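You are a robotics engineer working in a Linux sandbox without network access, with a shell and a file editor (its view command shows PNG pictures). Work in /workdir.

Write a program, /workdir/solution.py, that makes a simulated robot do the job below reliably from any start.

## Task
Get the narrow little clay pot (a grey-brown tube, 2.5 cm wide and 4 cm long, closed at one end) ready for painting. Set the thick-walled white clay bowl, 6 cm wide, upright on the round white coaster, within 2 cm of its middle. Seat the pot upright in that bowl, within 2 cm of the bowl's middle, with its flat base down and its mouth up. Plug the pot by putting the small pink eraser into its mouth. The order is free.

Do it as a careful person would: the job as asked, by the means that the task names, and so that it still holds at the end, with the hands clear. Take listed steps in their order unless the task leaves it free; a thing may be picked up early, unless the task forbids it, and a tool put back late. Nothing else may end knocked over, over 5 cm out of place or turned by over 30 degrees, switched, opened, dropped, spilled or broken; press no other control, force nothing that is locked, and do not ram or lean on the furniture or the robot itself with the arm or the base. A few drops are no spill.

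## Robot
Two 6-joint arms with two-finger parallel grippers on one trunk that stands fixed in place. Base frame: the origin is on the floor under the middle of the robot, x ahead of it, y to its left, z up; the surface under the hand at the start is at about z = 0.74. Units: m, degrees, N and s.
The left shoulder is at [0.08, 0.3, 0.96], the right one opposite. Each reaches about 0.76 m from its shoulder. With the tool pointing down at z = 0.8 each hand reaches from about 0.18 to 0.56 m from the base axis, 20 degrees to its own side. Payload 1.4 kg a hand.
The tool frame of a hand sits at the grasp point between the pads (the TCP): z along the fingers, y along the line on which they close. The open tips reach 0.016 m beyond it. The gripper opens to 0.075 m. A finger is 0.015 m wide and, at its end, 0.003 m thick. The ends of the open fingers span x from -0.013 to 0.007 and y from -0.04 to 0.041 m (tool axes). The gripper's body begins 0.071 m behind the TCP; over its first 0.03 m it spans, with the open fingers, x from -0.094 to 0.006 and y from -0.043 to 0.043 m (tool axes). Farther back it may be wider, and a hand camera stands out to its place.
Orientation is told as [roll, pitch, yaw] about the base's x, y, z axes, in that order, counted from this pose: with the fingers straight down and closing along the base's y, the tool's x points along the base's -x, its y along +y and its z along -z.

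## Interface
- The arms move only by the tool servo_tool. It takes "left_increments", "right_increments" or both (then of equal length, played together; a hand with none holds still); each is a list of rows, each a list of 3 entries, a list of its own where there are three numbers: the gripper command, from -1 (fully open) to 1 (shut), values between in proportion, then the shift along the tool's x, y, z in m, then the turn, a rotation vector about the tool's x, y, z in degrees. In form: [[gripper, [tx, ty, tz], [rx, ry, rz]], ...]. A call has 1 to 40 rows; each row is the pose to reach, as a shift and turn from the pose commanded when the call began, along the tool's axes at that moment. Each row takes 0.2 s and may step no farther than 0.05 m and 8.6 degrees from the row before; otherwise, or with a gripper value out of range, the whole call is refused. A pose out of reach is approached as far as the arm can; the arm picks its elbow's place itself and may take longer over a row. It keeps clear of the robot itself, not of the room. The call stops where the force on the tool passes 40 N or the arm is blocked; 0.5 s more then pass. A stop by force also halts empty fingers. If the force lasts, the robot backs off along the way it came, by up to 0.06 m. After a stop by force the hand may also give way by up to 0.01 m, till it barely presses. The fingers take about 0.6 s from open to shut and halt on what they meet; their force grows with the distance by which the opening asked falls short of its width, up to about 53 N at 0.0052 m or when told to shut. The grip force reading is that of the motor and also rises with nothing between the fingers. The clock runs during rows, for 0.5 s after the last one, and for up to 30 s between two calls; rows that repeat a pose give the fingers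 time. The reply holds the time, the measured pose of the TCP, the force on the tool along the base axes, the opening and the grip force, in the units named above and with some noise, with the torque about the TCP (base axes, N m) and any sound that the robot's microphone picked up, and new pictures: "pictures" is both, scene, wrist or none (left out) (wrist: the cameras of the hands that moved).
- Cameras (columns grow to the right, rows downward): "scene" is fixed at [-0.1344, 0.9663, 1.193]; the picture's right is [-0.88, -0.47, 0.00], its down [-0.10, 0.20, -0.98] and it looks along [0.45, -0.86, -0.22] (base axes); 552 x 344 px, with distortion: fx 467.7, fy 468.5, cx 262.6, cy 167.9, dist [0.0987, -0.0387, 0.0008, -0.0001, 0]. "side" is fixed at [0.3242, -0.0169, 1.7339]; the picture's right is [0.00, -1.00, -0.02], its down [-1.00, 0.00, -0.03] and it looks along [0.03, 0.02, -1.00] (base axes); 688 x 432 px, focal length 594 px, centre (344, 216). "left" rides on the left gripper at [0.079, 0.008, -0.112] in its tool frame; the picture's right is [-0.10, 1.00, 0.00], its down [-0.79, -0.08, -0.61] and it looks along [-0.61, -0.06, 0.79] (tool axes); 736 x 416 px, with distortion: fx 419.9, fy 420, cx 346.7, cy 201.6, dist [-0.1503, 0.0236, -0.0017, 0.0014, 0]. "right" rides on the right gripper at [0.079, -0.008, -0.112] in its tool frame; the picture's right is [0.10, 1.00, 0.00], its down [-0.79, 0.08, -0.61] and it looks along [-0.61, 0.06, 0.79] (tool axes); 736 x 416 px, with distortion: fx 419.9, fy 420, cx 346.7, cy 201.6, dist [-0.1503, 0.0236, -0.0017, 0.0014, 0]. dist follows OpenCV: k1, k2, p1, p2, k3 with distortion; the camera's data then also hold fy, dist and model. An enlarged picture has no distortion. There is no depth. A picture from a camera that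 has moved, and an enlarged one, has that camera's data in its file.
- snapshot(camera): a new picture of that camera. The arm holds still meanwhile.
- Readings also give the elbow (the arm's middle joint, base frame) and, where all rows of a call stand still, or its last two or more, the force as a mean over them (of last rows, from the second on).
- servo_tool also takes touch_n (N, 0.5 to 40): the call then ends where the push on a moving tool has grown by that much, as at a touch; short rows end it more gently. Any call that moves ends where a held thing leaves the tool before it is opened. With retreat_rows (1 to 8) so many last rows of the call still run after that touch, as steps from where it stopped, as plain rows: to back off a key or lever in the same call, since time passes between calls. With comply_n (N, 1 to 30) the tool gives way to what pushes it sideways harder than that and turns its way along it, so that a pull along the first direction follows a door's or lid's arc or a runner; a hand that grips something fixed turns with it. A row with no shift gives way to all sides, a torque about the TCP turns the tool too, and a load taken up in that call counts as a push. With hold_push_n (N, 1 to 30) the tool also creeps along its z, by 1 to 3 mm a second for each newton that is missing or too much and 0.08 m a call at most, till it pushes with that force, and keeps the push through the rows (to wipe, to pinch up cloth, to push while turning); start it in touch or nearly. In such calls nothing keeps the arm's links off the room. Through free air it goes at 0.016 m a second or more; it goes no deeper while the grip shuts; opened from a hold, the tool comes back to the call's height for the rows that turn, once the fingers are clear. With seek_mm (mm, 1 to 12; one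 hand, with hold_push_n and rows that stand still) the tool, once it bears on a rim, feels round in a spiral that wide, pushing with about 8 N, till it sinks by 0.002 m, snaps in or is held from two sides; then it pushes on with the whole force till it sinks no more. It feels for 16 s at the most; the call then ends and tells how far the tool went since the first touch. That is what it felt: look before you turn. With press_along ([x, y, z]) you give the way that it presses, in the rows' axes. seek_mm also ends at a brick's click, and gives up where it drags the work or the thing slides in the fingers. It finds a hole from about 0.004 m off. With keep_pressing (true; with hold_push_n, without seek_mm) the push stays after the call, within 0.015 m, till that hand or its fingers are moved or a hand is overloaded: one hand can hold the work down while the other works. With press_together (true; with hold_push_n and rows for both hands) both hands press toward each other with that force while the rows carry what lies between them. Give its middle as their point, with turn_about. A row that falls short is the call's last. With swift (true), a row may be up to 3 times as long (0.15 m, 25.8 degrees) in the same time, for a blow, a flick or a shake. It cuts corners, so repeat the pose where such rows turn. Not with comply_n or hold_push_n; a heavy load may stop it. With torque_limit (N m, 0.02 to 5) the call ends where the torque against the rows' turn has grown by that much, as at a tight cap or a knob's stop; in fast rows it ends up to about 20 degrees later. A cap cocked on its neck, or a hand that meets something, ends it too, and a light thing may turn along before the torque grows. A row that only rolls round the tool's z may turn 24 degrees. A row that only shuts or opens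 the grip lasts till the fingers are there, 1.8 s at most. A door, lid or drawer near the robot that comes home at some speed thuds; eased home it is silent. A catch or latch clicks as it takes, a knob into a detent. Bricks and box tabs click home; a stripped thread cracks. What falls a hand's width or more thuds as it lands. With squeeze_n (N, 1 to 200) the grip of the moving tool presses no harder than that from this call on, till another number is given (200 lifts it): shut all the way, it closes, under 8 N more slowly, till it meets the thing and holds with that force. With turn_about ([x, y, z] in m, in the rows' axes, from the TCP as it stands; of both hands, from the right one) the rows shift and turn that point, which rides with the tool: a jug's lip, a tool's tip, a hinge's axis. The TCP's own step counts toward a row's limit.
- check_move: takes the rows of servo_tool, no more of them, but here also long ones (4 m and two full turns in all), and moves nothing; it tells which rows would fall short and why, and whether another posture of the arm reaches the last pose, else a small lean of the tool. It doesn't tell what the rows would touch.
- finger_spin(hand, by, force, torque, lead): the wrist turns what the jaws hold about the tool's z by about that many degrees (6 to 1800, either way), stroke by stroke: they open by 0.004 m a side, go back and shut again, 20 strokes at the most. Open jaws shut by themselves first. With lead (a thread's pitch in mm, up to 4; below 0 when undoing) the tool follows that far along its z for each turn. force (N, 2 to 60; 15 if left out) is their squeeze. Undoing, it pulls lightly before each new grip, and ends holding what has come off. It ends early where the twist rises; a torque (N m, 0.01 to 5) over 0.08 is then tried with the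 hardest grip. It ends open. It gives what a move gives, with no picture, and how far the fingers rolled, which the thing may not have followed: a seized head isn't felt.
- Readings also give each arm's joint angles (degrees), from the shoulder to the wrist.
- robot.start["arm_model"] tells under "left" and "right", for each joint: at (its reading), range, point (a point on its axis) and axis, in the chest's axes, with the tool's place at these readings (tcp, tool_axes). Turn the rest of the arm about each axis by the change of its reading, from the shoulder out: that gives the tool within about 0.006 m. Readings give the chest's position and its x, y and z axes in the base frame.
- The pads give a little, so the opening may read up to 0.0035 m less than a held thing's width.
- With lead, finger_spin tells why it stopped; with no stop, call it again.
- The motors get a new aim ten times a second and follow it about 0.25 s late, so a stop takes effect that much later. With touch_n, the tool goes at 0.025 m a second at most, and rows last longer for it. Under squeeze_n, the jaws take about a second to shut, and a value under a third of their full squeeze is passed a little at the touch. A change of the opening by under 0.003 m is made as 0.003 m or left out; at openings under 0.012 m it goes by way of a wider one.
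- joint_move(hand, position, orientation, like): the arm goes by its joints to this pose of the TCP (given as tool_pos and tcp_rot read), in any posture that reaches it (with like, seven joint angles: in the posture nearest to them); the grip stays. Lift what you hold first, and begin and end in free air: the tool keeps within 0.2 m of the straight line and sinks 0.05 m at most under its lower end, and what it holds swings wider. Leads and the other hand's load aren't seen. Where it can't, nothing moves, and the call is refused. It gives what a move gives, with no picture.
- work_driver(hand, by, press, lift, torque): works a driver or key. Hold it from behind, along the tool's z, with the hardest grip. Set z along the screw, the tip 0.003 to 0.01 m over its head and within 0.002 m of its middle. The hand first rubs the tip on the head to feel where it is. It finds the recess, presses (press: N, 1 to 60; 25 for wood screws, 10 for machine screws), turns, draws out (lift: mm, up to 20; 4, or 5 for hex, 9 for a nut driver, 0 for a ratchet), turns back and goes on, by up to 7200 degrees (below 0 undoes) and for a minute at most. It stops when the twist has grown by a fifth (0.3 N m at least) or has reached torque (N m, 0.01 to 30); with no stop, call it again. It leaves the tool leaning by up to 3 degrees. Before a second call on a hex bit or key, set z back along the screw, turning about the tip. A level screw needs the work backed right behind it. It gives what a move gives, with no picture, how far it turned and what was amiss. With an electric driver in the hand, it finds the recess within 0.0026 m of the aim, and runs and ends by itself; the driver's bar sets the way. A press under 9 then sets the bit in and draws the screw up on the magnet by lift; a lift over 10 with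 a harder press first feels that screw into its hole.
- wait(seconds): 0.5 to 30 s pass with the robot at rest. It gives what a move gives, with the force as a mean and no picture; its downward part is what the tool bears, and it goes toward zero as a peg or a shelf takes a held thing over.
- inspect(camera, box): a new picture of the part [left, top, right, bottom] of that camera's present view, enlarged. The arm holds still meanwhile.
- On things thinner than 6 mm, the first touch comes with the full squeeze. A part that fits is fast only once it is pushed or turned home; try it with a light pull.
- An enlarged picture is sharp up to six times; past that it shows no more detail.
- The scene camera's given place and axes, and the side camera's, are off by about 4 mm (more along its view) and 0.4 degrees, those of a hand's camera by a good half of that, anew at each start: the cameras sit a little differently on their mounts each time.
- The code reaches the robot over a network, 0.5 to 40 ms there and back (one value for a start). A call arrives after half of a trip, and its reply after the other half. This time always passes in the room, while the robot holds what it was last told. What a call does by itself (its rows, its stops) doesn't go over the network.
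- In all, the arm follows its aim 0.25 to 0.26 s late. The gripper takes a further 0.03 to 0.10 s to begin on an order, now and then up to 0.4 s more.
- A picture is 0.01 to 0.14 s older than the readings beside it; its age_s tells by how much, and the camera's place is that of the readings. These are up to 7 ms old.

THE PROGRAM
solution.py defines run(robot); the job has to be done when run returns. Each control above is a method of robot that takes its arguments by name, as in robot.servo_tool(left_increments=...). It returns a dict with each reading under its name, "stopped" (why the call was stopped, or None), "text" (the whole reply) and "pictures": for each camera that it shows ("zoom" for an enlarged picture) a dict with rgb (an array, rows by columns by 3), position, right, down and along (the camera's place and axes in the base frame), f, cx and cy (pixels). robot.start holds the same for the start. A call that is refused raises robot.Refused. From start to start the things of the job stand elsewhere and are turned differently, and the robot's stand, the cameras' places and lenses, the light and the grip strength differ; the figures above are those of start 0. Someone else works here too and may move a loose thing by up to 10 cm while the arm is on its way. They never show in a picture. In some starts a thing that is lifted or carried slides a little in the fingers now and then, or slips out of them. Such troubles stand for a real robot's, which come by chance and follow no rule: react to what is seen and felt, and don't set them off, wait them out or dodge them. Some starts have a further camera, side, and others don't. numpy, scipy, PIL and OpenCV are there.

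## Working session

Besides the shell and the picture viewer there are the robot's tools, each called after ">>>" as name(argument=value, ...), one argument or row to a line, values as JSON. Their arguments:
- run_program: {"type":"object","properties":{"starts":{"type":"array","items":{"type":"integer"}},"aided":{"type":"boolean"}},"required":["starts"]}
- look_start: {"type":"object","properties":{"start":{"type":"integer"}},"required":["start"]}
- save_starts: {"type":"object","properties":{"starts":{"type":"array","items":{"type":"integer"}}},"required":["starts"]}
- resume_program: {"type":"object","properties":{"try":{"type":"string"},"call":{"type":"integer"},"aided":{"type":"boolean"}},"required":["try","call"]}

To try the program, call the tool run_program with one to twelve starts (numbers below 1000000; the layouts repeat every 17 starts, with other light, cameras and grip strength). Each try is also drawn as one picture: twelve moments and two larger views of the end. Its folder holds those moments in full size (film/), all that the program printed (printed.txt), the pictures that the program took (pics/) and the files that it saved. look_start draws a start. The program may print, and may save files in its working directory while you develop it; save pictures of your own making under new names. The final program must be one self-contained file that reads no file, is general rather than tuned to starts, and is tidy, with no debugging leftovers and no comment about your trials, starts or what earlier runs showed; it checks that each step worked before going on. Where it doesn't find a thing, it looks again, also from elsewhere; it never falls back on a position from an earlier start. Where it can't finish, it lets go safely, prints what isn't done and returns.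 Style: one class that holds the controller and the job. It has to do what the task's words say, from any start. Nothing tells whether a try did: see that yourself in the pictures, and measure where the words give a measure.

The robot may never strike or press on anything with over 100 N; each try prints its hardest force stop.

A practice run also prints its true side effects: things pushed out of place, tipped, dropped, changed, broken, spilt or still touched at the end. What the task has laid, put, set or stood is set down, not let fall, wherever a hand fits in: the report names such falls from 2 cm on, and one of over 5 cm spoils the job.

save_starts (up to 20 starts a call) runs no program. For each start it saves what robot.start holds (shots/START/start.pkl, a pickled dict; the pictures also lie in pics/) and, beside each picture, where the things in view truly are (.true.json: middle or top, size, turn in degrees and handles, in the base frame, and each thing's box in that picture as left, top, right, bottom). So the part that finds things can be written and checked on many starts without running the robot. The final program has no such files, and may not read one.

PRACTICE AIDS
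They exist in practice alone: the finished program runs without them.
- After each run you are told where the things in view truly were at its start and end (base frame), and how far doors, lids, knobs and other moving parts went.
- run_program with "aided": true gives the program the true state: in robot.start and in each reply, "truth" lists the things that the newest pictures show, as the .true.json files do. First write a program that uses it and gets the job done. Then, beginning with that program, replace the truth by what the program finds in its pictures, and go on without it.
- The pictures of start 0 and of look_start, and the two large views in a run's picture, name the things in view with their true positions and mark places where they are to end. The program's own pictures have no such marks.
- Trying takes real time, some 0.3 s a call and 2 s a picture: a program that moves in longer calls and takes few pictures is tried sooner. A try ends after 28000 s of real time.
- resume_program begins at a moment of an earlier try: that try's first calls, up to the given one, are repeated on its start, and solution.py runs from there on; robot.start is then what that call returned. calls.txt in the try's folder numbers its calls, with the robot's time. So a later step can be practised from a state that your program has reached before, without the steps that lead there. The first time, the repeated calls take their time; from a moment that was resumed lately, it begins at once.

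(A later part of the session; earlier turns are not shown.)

View /workdir/runs/015_start6/film.png

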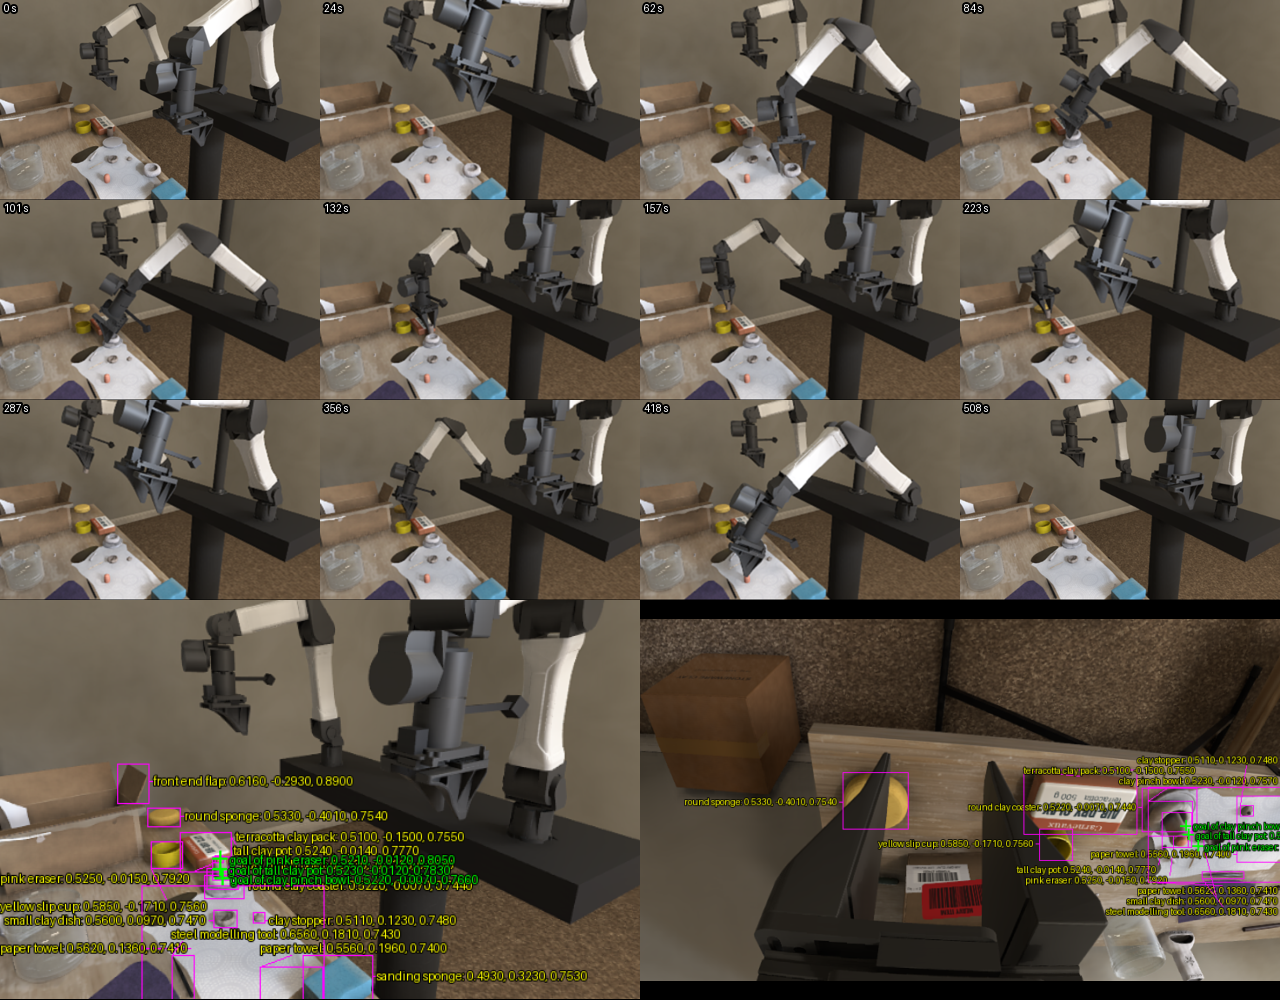

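```bash
cd /workdir; wc -l src/*.py dev/*.py; cat src/a_base.py
```

```text
   491 src/a_base.py
   146 src/b_relief.py
   260 src/c_things.py
    59 src/d_head.py
   207 src/e_see.py
   253 src/f_move.py
   177 src/g_job.py
  1545 dev/all.py
    32 dev/calf.py
    44 dev/calib.py
    18 dev/cams.py
    35 dev/collect.py
    29 dev/exp1.py
    17 dev/exp2.py
    16 dev/exp3.py
    15 dev/exp4.py
    15 dev/exp5.py
    26 dev/find.py
    10 dev/fing.py
    17 dev/fit.py
    99 dev/footer.py
    53 dev/hm.py
    40 dev/kin.py
    12 dev/lag.py
    18 dev/lag2.py
     7 dev/lag3.py
     8 dev/lag4.py
     7 dev/lag5.py
    11 dev/lag6.py
    12 dev/lag7.py
    10 dev/lib.py
    12 dev/list.py
   153 dev/loc.py
    18 dev/plot.py
    34 dev/prep.py
    15 dev/resurvey.py
    16 dev/sheet.py
    19 dev/sum.py
     6 dev/t.py
    14 dev/tile.py
    13 dev/tplan.py
     9 dev/z.py
  3998 total
"""Set the clay bowl on the coaster, seat the clay pot in it and plug the pot with the eraser.

The hand cameras are located against the texture of the table, which also tells how far the
arms' readings are off. Stereo gives a relief of the table, and the four things, all bodies of
revolution, are measured by fitting their outlines to the pictures. Each carry is planned for
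reach and clearance, watched by both hands and checked before the next one.
"""
from types import SimpleNamespace as Record

import cv2
import numpy as np
from scipy import ndimage
from scipy.interpolate import interp1d
from scipy.linalg import block_diag
from scipy.spatial import ConvexHull
from scipy.spatial.transform import Rotation, Slerp

HANDS = ("left", "right")
TABLE = 0.74
AREA = np.array([[0.28, -0.48], [0.84, 0.52]])  # corners of the mapped part of the table
CELL = 0.002
TALL = 0.19  # the height assumed for what cannot be seen
UP = np.array([0.0, 0.0, 1.0])
DOWN = np.diag([-1.0, 1.0, -1.0])  # tool axes with the fingers straight down
FULL_OPENING = 0.075
STEP, DARK_INSIDE, DARK_LINE = range(3)  # kinds of edge
LONG = ("pot", "eraser")  # the things that can lie on their side

# Bodies of revolution, in mm as (radius, height above the base).
#   parts: convex pieces of the outside.
#   rings: further edges as (radius, height, outward normal, kind).
#   hollow: the inside, from its floor up.
#   roughness: how far the real thing departs from this.
SHAPES = {
    "coaster": Record(
        parts=[[(37.4, 0.0), (37.8, 2.0), (38.3, 5.2), (37.4, 7.0)]],
        rings=[(34.1, 6.9, (0, 1), DARK_LINE)],
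        hollow=[(33.5, 6.5)], roughness=0.4),
    "bowl": Record(
        parts=[[(23.0, 0.0), (27.3, 3.7), (29.1, 9.2), (28.5, 14.0), (25.6, 17.7), (21.7, 19.8)]],
        rings=[(18.0, 17.6, (0, 1), DARK_INSIDE)],
        hollow=[(15.0, 10.7), (18.0, 17.6)], roughness=1.0),
    "pot": Record(
        parts=[[(11.2, 0.0), (11.8, 0.9), (12.1, 35.0)],
               [(12.7, 35.0), (12.8, 36.5), (12.6, 38.6), (10.5, 40.0)]],
        rings=[(9.0, 39.2, (0, 1), DARK_INSIDE), (11.6, 34.4, (1, 0), DARK_LINE),
               (11.3, 0.1, (0, -1), STEP)],
        hollow=[(8.8, 4.0), (9.0, 39.2)], roughness=0.3),
    "eraser": Record(
        parts=[[(7.2, 0.0), (8.3, 2.3), (8.5, 10.1), (8.0, 17.7), (6.4, 21.9), (3.5, 24.2)]],
        rings=[], hollow=[], roughness=0.3),
}

# One finger in the tool's axes, as (x, distance outward from its gripping face, z).
FINGER_PARTS = [
    [(0.007, 0, 0.015), (0.007, 0.002, 0.014), (-0.004, 0, 0.0165), (-0.004, 0.002, 0.016),
     (-0.022, 0, -0.004), (-0.020, 0.005, -0.005), (0.007, 0, -0.018), (0.007, 0.008, -0.018)],
    [(-0.022, 0, -0.004), (-0.020, 0.005, -0.005), (0.007, 0, -0.018), (0.007, 0.008, -0.018),
     (0.008, 0.024, -0.052), (0.008, 0.024, -0.070), (0.008, 0, -0.070), (-0.050, 0, -0.044),
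     (-0.050, 0.012, -0.050)],
    [(-0.050, 0, -0.044), (-0.050, 0.012, -0.050), (-0.094, 0, -0.062), (-0.094, 0.024, -0.064),
     (-0.094, 0.024, -0.072), (0.008, 0.024, -0.070), (0.008, 0, -0.070)]]
# Edges of a finger that its own camera sees against the table, in the same terms.
FINGER_EDGES = [[(0.0070, 0.0087, -0.0180), (0.0070, 0.0030, 0.0090)],
                [(0.0050, 0.0, 0.0155), (-0.0033, 0.0, 0.0159)],
                [(-0.0076, 0.0, 0.0131), (-0.0216, 0.0, -0.0038)]]
# The rest of the hand as boxes (low corner, high corner): rail, motor with wrist, camera.
HAND_BOXES = [((-0.094, -0.045, -0.100), (0.008, 0.045, -0.064)),
              ((-0.080, -0.035, -0.200), (-0.010, 0.035, -0.100)),
              ((0.069, -0.024, -0.140), (0.103, 0.024, -0.104))]
CAMERA = np.array([0.079, 0.0, -0.112])
SIGHT = np.array([-0.44, 0.0, 0.898])  # the line of sight that passes clear of the finger tips
PAD_MIDDLE = -0.001

SUPPORTS = {"bowl": "coaster", "pot": "bowl", "eraser": "pot"}
ENTRY = {"coaster": 0.001, "bowl": 0.009, "pot": 0.009}  # how far a thing sinks into its support
AIM = {None: 0.01, "coaster": 0.003, "bowl": 0.002, "pot": 0.0008}
FOUND = {"coaster": 0.35, "bowl": 0.35, "pot": 0.4, "eraser": 0.5}  # least share of edges seen
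# Where the pads take a thing: (height on its axis, depth along the fingers). The first is for seating it.
GRASPS = {"bowl": [(0.0145, 0.009)],
          "pot": [(0.029, 0.009), (0.029, 0.013), (0.020, 0.009), (0.020, 0.013), (0.011, 0.009)],
          "eraser": [(0.0195, 0.009), (0.017, 0.012), (0.011, 0.012)]}
LEANS = np.radians(np.arange(-135, 136, 5))
SPINS = np.radians(np.arange(0, 360, 10))
HOVER = 0.045
SQUEEZE = 12
PLAY = np.radians([0.08, 0.7, 0.35, 0.22, 0.15, 0.2])  # how far friction lets each joint trail its aim
JITTER = np.radians([0.06, 0.15, 0.2, 0.15, 0.15, 0.15])  # scatter of a joint that is moved
STILL = np.radians(0.05)  # a joint's move that is too small to try
CARE = np.array([1, 1, 0.5, 0.035, 0.035, 0.008])  # weights of the tool's shift and turn in fine moves
JOINT_CHOICES = np.array(list(np.ndindex(*[2] * 6)))

# Poses of the left hand, and mirrored of the right one, for a survey: x, y, z, yaw, pitch.
TOUR = [(0.43, 0.29, 0.99, 0, 7), (0.34, 0.30, 0.98, 0, 0), (0.34, 0.225, 0.98, -8, 0),
        (0.35, 0.15, 0.98, -20, 0), (0.43, 0.14, 0.99, -20, 7), (0.43, 0.215, 0.99, -10, 7),
        (0.515, 0.135, 1.0, -15, 24), (0.52, 0.205, 1.0, -8, 21), (0.52, 0.275, 1.0, 0, 20)]
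SURVEY_PASSES = [(0.002, 0.06), (0.002, 0.016), (0.001, 0.004)]
CLOSE_PASSES = [(0.002, 0.024), (0.0012, 0.008), (0.0007, 0.003)]


# ---------------------------------------------------------------- geometry

def unit(v):
    return v / np.maximum(np.linalg.norm(v, axis=-1, keepdims=True), 1e-12)


def skew(v):
    """Matrices of the cross product with v."""
    upper = np.zeros(np.shape(v) + (3,))
    upper[..., 0, 1], upper[..., 0, 2], upper[..., 1, 2] = -v[..., 2], v[..., 1], -v[..., 0]
    return upper - np.swapaxes(upper, -1, -2)


def turn(axis, angle):
    """Rotation matrices about unit axes, in radians."""
    cross = skew(np.asarray(axis, float))
    angle = np.asarray(angle, float)[..., None, None]
    return np.eye(3) + np.sin(angle) * cross + (1 - np.cos(angle)) * (cross @ cross)


def turn_by(vector):
    return turn(unit(vector), np.linalg.norm(vector, axis=-1))


def rotation_vector(matrix):
    return Rotation.from_matrix(matrix).as_rotvec()


def apply(matrices, vectors):
    return np.einsum("...ij,...j->...i", matrices, vectors)


def angle_about(axis, start, end):
    return np.arctan2(np.cross(start, end) @ axis,
                      (start * end).sum(-1) - (start @ axis) * (end @ axis))


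def frame(axis):
    """Axes whose z is the given one; for a level axis their x points up."""
    first = UP if abs(axis[2]) < 0.7 else np.array([1.0, 0.0, 0.0])
    x = unit(first - axis * (first @ axis))
    return np.array([x, np.cross(axis, x), axis]).T


def turn_onto(start, end):
    """The least rotation that takes one direction to another."""
    return turn(unit(np.cross(start, end)), np.arccos(np.clip(start @ end, -1, 1)))


def degrees_between(a, b):
    return np.degrees(np.arccos(np.clip((a * b).sum(-1), -1, 1)))


def tool_axes(yaw, pitch):
    """Tool axes for fingers that lean forward by pitch toward the bearing yaw, in degrees."""
    return turn(UP, np.radians(yaw)) @ turn([0, 1, 0], -np.radians(pitch)) @ DOWN


def read_tool(reading, hand):
    angles = Rotation.from_euler("xyz", reading[hand + "_tcp_rot"], degrees=True)
    return np.array(reading[hand + "_tool_pos"]), angles.as_matrix() @ DOWN


def finger_points(points, side, opening):
    return (np.asarray(points) + [0, opening / 2, 0]) * [1, side, 1]


def box_corners(low, high):
    return np.array(np.meshgrid(*zip(low, high))).reshape(3, -1).T


def hand_parts(opening):
    """Convex pieces of the hand, each as its corners in the tool's axes."""
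    fingers = [finger_points(part, side, opening) for side in (-1, 1) for part in FINGER_PARTS]
    return fingers + [box_corners(*box) for box in HAND_BOXES]


def hand_points(opening):
    """Points all over the hand, and how much farther than the finger tips each is to keep off."""
    points = []
    for corners in hand_parts(opening):
        share = np.linspace(0, 1, 21)[:, None, None, None]
        lines = (share * corners[:, None] + (1 - share) * corners).reshape(-1, 3)
        spacing = 0.005 if corners[:, 2].max() > 0 else 0.018
        points += [corners, lines[np.unique(np.round(lines / spacing), axis=0, return_index=True)[1]]]
    points = np.vstack(points)
    return points, np.clip(0.08 * (np.linalg.norm(points * [1, 0, 1], axis=1) - 0.025), 0, 0.009)


def blocked(parts, eyes, points, margin):
    """Which lines from eyes to points pass within a margin of one of the convex parts."""
    hit = False
    for planes in parts:
        start = points @ planes[:, :3].T + planes[:, 3] - margin
        rate = (eyes - points) @ planes[:, :3].T
        crossing = -start / np.where(rate == 0, 1e-12, rate)
        hit = hit | (np.where(rate < 0, crossing, 0).max(-1) < np.where(rate < 0, 1, crossing).min(-1))
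    return hit


def faces(corners):
    return ConvexHull(corners).equations


# ---------------------------------------------------------------- arms

def make_arm(start, hand):
    """The six real joints of an arm, as they stand at the start."""
    model = start["arm_model"][hand]
    chest, chest_axes = np.array(start["chest position"]), np.array(start["chest axes"])
    real = np.ptp(model["range"], axis=1) > 0
    arm = Record(real=real, at=np.radians(model["at"])[real], limits=np.radians(model["range"])[real],
                 points=np.array(model["point"])[real] @ chest_axes + chest,
                 axes=unit(np.array(model["axis"])[real] @ chest_axes),
                 p=np.array(model["tcp"]) @ chest_axes + chest,
                 R=Rotation.from_matrix((model["tool_axes"] @ chest_axes).T).as_matrix())
    arm.aim, arm.bias, arm.play = inverse(arm, *read_tool(start, hand))[0], np.zeros(6), PLAY
    return arm


def forward(arm, q):
    """Tool place, tool axes, joint points and joint axes for joint angles q."""
    R, shift = np.broadcast_to(np.eye(3), q.shape[:-1] + (3, 3)), np.zeros(3)
    points, axes = [], []
    for i in range(6):
        points.append(R @ arm.points[i] + shift)
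        axes.append(R @ arm.axes[i])
        R = R @ turn(arm.axes[i], q[..., i] - arm.at[i])
        shift = points[-1] - R @ arm.points[i]
    return R @ arm.p + shift, R @ arm.R, np.stack(points, -2), np.stack(axes, -2)


def inverse(arm, p, R):
    """Joint angles (elbow up) for tool poses, and the degrees left to the nearest limit."""
    base, shoulder, elbow, pitch_joint, swing_joint, roll_joint = arm.points
    yaw_axis, pitch_axis, _, _, swing_axis, roll_axis = arm.axes
    wrist = roll_joint + roll_axis * ((swing_joint - roll_joint) @ roll_axis)
    R = R @ arm.R.T
    aim = p + R @ (wrist - arm.p) - base
    yaw = angle_about(yaw_axis, wrist - base, aim)
    R, aim = turn(yaw_axis, -yaw) @ R, apply(turn(yaw_axis, -yaw), aim) + base
    pitch = angle_about(pitch_axis, np.cross(pitch_axis, roll_axis),
                        np.cross(pitch_axis, R @ roll_axis))
    R = turn(pitch_axis, -pitch) @ R
    swing = angle_about(swing_axis, roll_axis, R @ roll_axis)
    roll = angle_about(roll_axis, swing_axis, turn(swing_axis, -swing) @ R @ swing_axis)
    span = aim + turn(pitch_axis, pitch) @ (pitch_joint - wrist) - shoulder
    upper, lower = elbow - shoulder, pitch_joint - elbow
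    a, b = np.linalg.norm(upper), np.linalg.norm(lower)
    cosine = ((span * span).sum(-1) - a * a - b * b) / (2 * a * b)
    bend = np.arccos(np.clip(cosine, -1, 1))
    fold = bend - angle_about(pitch_axis, upper, lower)
    lift = angle_about(pitch_axis, upper + turn(pitch_axis, fold) @ lower, span)
    q = arm.at + np.stack([yaw, lift, fold, pitch - lift - fold, swing, roll], -1)
    q = (q + np.pi) % (2 * np.pi) - np.pi
    room = np.minimum(q - arm.limits[:, 0], arm.limits[:, 1] - q).min(-1)
    return q, np.degrees(np.minimum(room, (bend - np.radians(18)) / 2))


def jacobian(arm, q):
    """The tool's shift and turn (rows) for a turn of each joint (columns)."""
    p, _, points, axes = forward(arm, q)
    return np.swapaxes(np.concatenate([np.cross(axes, p[..., None, :] - points), axes], -1), -1, -2)


def error_modes(arm, q):
    """Likely ways in which the true tool pose (shift, turn) departs from its reading at q.

    Each column is one standard deviation of a joint's offset, its sag or play under the
    hand's weight, or the seat of the tool or of the arm's base."""
    p, R, points, axes = forward(arm, q)
    joints = jacobian(arm, q)
    weight = p + R @ [-0.04, 0.0, -0.11]
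    lever = np.cross(axes, weight[..., None, :] - points)[..., None, :, 2]
    tool, base = np.zeros(joints.shape), np.zeros(joints.shape) + np.eye(6)
    tool[..., :3, :3] = tool[..., 3:, 3:] = R
    base[..., :3, 3:] = -skew(p - arm.points[0])
    return np.concatenate([
        joints * np.radians([0.3, 0.4, 0.5, 2.5, 2.5, 2.5]),
        joints * lever * np.radians([0.0, 1.5, 2.0, 7.0, 7.0, 0.0]),
        joints * np.tanh(lever / 0.01) * np.radians([0.0, 0.0, 0.0, 0.3, 0.3, 0.0]),
        tool * [0.002, 0.002, 0.002, 0.006, 0.006, 0.006],
        base * [0.002, 0.002, 0.003, 0.002, 0.002, 0.002]], -1)


def local_error(q, others):
    """Covariance of the part of the error that is shared by similar postures only."""
    near = np.exp(-((q[..., None, :] - others) ** 2).sum(-1) / (2 * 0.5 ** 2))
    return near[..., None] * np.repeat([0.0007, 0.004], 3) ** 2


# ---------------------------------------------------------------- pictures

def make_view(picture, opening=None):
    """A picture without distortion, as logarithms of its colours, with its camera."""
    rgb, f = picture["rgb"], picture["f"]
    centre = np.array([picture["cx"], picture["cy"]]) - 0.5
    valid = np.ones(rgb.shape[:2], np.uint8)
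    if np.any(picture.get("dist", 0)):
        rim = np.array(rgb.shape[1::-1]) // 14
        old = np.array([[f, 0, centre[0]], [0, picture.get("fy", f), centre[1]], [0, 0, 1]])
        centre = centre + rim
        new = np.array([[f, 0, centre[0]], [0, f, centre[1]], [0, 0, 1]])
        maps = cv2.initUndistortRectifyMap(old, np.array(picture["dist"], float), None, new,
                                           tuple(rgb.shape[1::-1] + 2 * rim), cv2.CV_32FC1)
        rgb = cv2.remap(rgb, *maps, cv2.INTER_CUBIC, borderMode=cv2.BORDER_REPLICATE)
        valid = cv2.remap(valid, *maps, cv2.INTER_NEAREST)
    axes = np.array([picture["right"], picture["down"], picture["along"]]).T
    return Record(rgb=rgb, valid=valid, free=valid, f=f, centre=centre, opening=opening,
                  p=np.array(picture["position"], float),
                  R=Rotation.from_matrix(axes).as_matrix())


def log_colours(rgb):
    return cv2.LUT(rgb, np.log(np.arange(256, dtype=np.float32) + 12))


def project(view, points):
    """Pixels and depths of points."""
    local = (points - view.p) @ view.R
    depth = np.maximum(local[..., 2], 1e-3)
    return view.f * local[..., :2] / depth[..., None] + view.centre, depth


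def plane_to_picture(view, origin, first, second):
    """Homography from the grid origin + column * first + row * second to the picture."""
    lens = np.array([[view.f, 0, view.centre[0]], [0, view.f, view.centre[1]], [0, 0, 1]])
    return lens @ view.R.T @ np.array([first, second, origin - view.p]).T


def warp(image, homography, size, smooth=True):
    kind = cv2.INTER_LINEAR if smooth else cv2.INTER_NEAREST
    return cv2.warpPerspective(image, homography, tuple(size), flags=kind | cv2.WARP_INVERSE_MAP)


def sample(image, pixels, smooth=True):
    flat = pixels.reshape(len(pixels), -1, 2).astype(np.float32)
    values = cv2.remap(image, flat, None, cv2.INTER_LINEAR if smooth else cv2.INTER_NEAREST)
    return values.reshape(pixels.shape[:-1] + image.shape[2:])


def mask_parts(view, parts, margin):
    """The picture's valid pixels, less those within a margin (m) of the given convex parts."""
    free = view.valid.copy()
    for corners in parts:
        pixels, depth = project(view, corners)
        if depth.min() > 0.004:
            hull = cv2.convexHull(np.int32(np.round(np.clip(pixels, -2e4, 2e4))))
            cv2.fillConvexPoly(free, hull, 0)
            cv2.polylines(free, [hull], True, 0, int(2 * margin * view.f / depth.max()) + 1)
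    return free


# ---------------------------------------------------------------- locating the cameras

def table_footprint(view, x, y):
    """The length of table that one pixel covers at the places (x, y)."""
    dx, dy, dz = x - view.p[0], y - view.p[1], TABLE - view.p[2]
    depth = dx * view.R[0, 2] + dy * view.R[1, 2] + dz * view.R[2, 2]
    return np.where(depth > 0, depth * np.sqrt(dx * dx + dy * dy + dz * dz) / (-dz * view.f), 1.0)


def table_cover(view, spacing, pitch, low=AREA[0], high=AREA[1]):
    """On a grid of this spacing, where the view shows the table sharply enough for that pitch."""
    x, y = (np.arange(a, b, spacing) for a, b in zip(low, high))
    grid = plane_to_picture(view, np.r_[low, TABLE], [0, spacing, 0], [spacing, 0, 0])
    seen = warp(view.free, grid, (len(y), len(x)), smooth=False) > 0
    return seen & (table_footprint(view, x[:, None], y) < 2.5 * pitch)


def flatten(view, pitch, low, high):
    """The fine texture of the table, as this view shows it, seen from straight above."""
    seen = table_cover(view, pitch, pitch, low, high).astype(np.float32)
    fine = plane_to_picture(view, np.r_[low - pitch / 4, TABLE], [0, pitch / 2, 0], [pitch / 2, 0, 0])
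    grey = warp(log_colours(cv2.cvtColor(view.rgb, cv2.COLOR_RGB2GRAY)), fine,
                2 * np.array(seen.shape[::-1]))
    grey = cv2.resize(grey, seen.shape[::-1], interpolation=cv2.INTER_AREA)
    seen = cv2.erode(seen, np.ones((3, 3)))

    def blur(image, sigma):
        total = cv2.GaussianBlur(seen, (0, 0), sigma)
        return cv2.GaussianBlur(image * seen, (0, 0), sigma) / (total + 1e-6)

    texture = blur(grey, 0.8) - blur(grey, 3.5)
    texture *= seen / np.sqrt(blur(texture * texture, 5) + 0.008 ** 2)
    return Record(texture=texture, seen=seen, pitch=pitch, low=low, view=view)


def peak_offset(w):
    """Where the top of a 3 x 3 window lies, between its pixels; None on a mere ridge."""
    mixed = (w[0, 0] + w[2, 2] - w[0, 2] - w[2, 0]) / 4
    down, across = w[0, 1] + w[2, 1] - 2 * w[1, 1], w[1, 0] + w[1, 2] - 2 * w[1, 1]
    if (down + across) / 2 + np.hypot((down - across) / 2, mixed) > -0.02:
        return None
    slope_down, slope_across = (w[2, 1] - w[0, 1]) / 2, (w[1, 2] - w[1, 0]) / 2
    step = [mixed * slope_across - across * slope_down, mixed * slope_down - down * slope_across]
    return np.clip(np.array(step) / (down * across - mixed * mixed), -1, 1)


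def match_table(a, b, reach):
    """Rays of two flattened views that meet on the table, or None if too few do."""
    half = 12
    both = cv2.erode(a.seen * b.seen, np.ones((2 * half + 1,) * 2), borderValue=0)
    if both.sum() < 600:
        return None
    corners = cv2.cornerMinEigenVal(a.texture, 2 * half - 3) * both
    tile = max(8, int(np.sqrt(both.sum() / 200)))
    padded, pairs = np.pad(b.texture, reach), []
    for top, left in np.unique(np.argwhere(corners[::2, ::2] > 1e-3) * 2 // tile, axis=0) * tile:
        window = corners[top:top + tile, left:left + tile]
        row, col = np.add(np.unravel_index(window.argmax(), window.shape), (top, left))
        patch = a.texture[row - half:row + half + 1, col - half:col + half + 1]
        around = padded[row - half:row + half + 1 + 2 * reach, col - half:col + half + 1 + 2 * reach]
        score = cv2.matchTemplate(around, patch, cv2.TM_CCOEFF_NORMED)
        i, j = np.unravel_index(score.argmax(), score.shape)
        if score[i, j] > 0.5 and 0 < min(i, j) and max(i, j) < 2 * reach:
            offset = peak_offset(score[i - 1:i + 2, j - 1:j + 2])
            if offset is not None:
                pairs.append([(row, col), offset + (row + i - reach, col + j - reach)])
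    if len(pairs) < 12:
        return None
    pairs = np.array(pairs)
    _, agree = cv2.findHomography(pairs[:, 0], pairs[:, 1], cv2.RANSAC, 1.2)
    if agree is None or agree.sum() < 12:
        return None
    places = np.insert(a.low + a.pitch * pairs[agree[:, 0] > 0], 2, TABLE, axis=2)
    return Record(rays=[(places[:, k] - flat.view.p) @ flat.view.R for k, flat in enumerate((a, b))],
                  pitch=a.pitch)


def table_hits(view, rays):
    """Where rays meet the table, and how that changes with the camera's shift and turn."""
    rays = rays @ view.R.T
    rays = rays * (TABLE - view.p[2]) / rays[:, 2:]
    along = np.tile(np.eye(3)[:2], (len(rays), 1, 1))
    along[:, :, 2] = -rays[:, :2] / rays[:, 2:]
    return view.p[:2] + rays[:, :2], np.concatenate([along, -along @ skew(rays)], 2)


def match_equations(a, b, match, slack):
    """Weighted linear equations in the twelve pose changes of two matched views."""
    (hits_a, change_a), (hits_b, change_b) = table_hits(a, match.rays[0]), table_hits(b, match.rays[1])
    gap, change = hits_a - hits_b, np.concatenate([change_a, -change_b], 2)
    change[:, :, [2, 8]] -= gap[:, :, None] / (a.p[2] + b.p[2] - 2 * TABLE)  # no gain by shrinking
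    misfit = np.linalg.norm(gap, axis=1) / (0.5 * match.pitch * slack)
    weight = 1 / (1.5 * match.pitch * np.sqrt(1 + misfit ** 2))
    return (change * weight[:, None, None]).reshape(-1, 12), (gap * weight[:, None]).ravel()


def match_misfit(a, b, match):
    gap = table_hits(a, match.rays[0])[0] - table_hits(b, match.rays[1])[0]
    return np.median(np.linalg.norm(gap, axis=1))


def reading_error(view):
    """Shift and turn of the tool from its reading, and how the camera's pose changes them."""
    rotation = view.R @ view.read_R.T
    lever = rotation @ (view.tool[0] - view.read_p)
    change = np.eye(6)
    change[:3, 3:] = -skew(lever)
    return np.r_[view.p + lever - view.tool[0], rotation_vector(rotation)], change


def error_covariance(views):
    """Joint covariance of the reading errors at the views of one arm."""
    modes, q = np.concatenate([v.modes for v in views]), np.array([v.q for v in views])
    local = np.einsum("ijk,kl->ikjl", local_error(q, q), np.eye(6)).reshape(len(modes), -1)
    noise = np.tile(np.repeat([0.0003, 0.0015], 3), len(views))
    return modes @ modes.T + local + np.diag(noise ** 2)


def adjust_views(views, first, matches, slacks):
    """Move the cameras from the first on, so that rays meet and the arms' errors stay plausible."""
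    slots = np.arange(6 * len(views)).reshape(-1, 6)
    groups = [[i for i, v in enumerate(views) if v.hand == hand] for hand in HANDS]
    priors = [np.linalg.inv(error_covariance([views[i] for i in group])) for group in groups]
    for slack in slacks:
        normal, slope = np.zeros((slots.size, slots.size)), np.zeros(slots.size)
        for pair, match in matches.items():
            change, gap = match_equations(views[pair[0]], views[pair[1]], match, slack)
            k = slots[list(pair)].ravel()
            normal[np.ix_(k, k)] += change.T @ change
            slope[k] += change.T @ gap
        for group, prior in zip(groups, priors):
            errors, changes = zip(*(reading_error(views[i]) for i in group))
            change, k = block_diag(*changes), slots[group].ravel()
            normal[np.ix_(k, k)] += change.T @ prior @ change
            slope[k] += change.T @ prior @ np.concatenate(errors)
        steps = -np.linalg.solve(normal[6 * first:, 6 * first:], slope[6 * first:])
        for view, step in zip(views[first:], steps.reshape(-1, 6)):
            view.p, view.R = view.p + step[:3], turn_by(step[3:]) @ view.R
```

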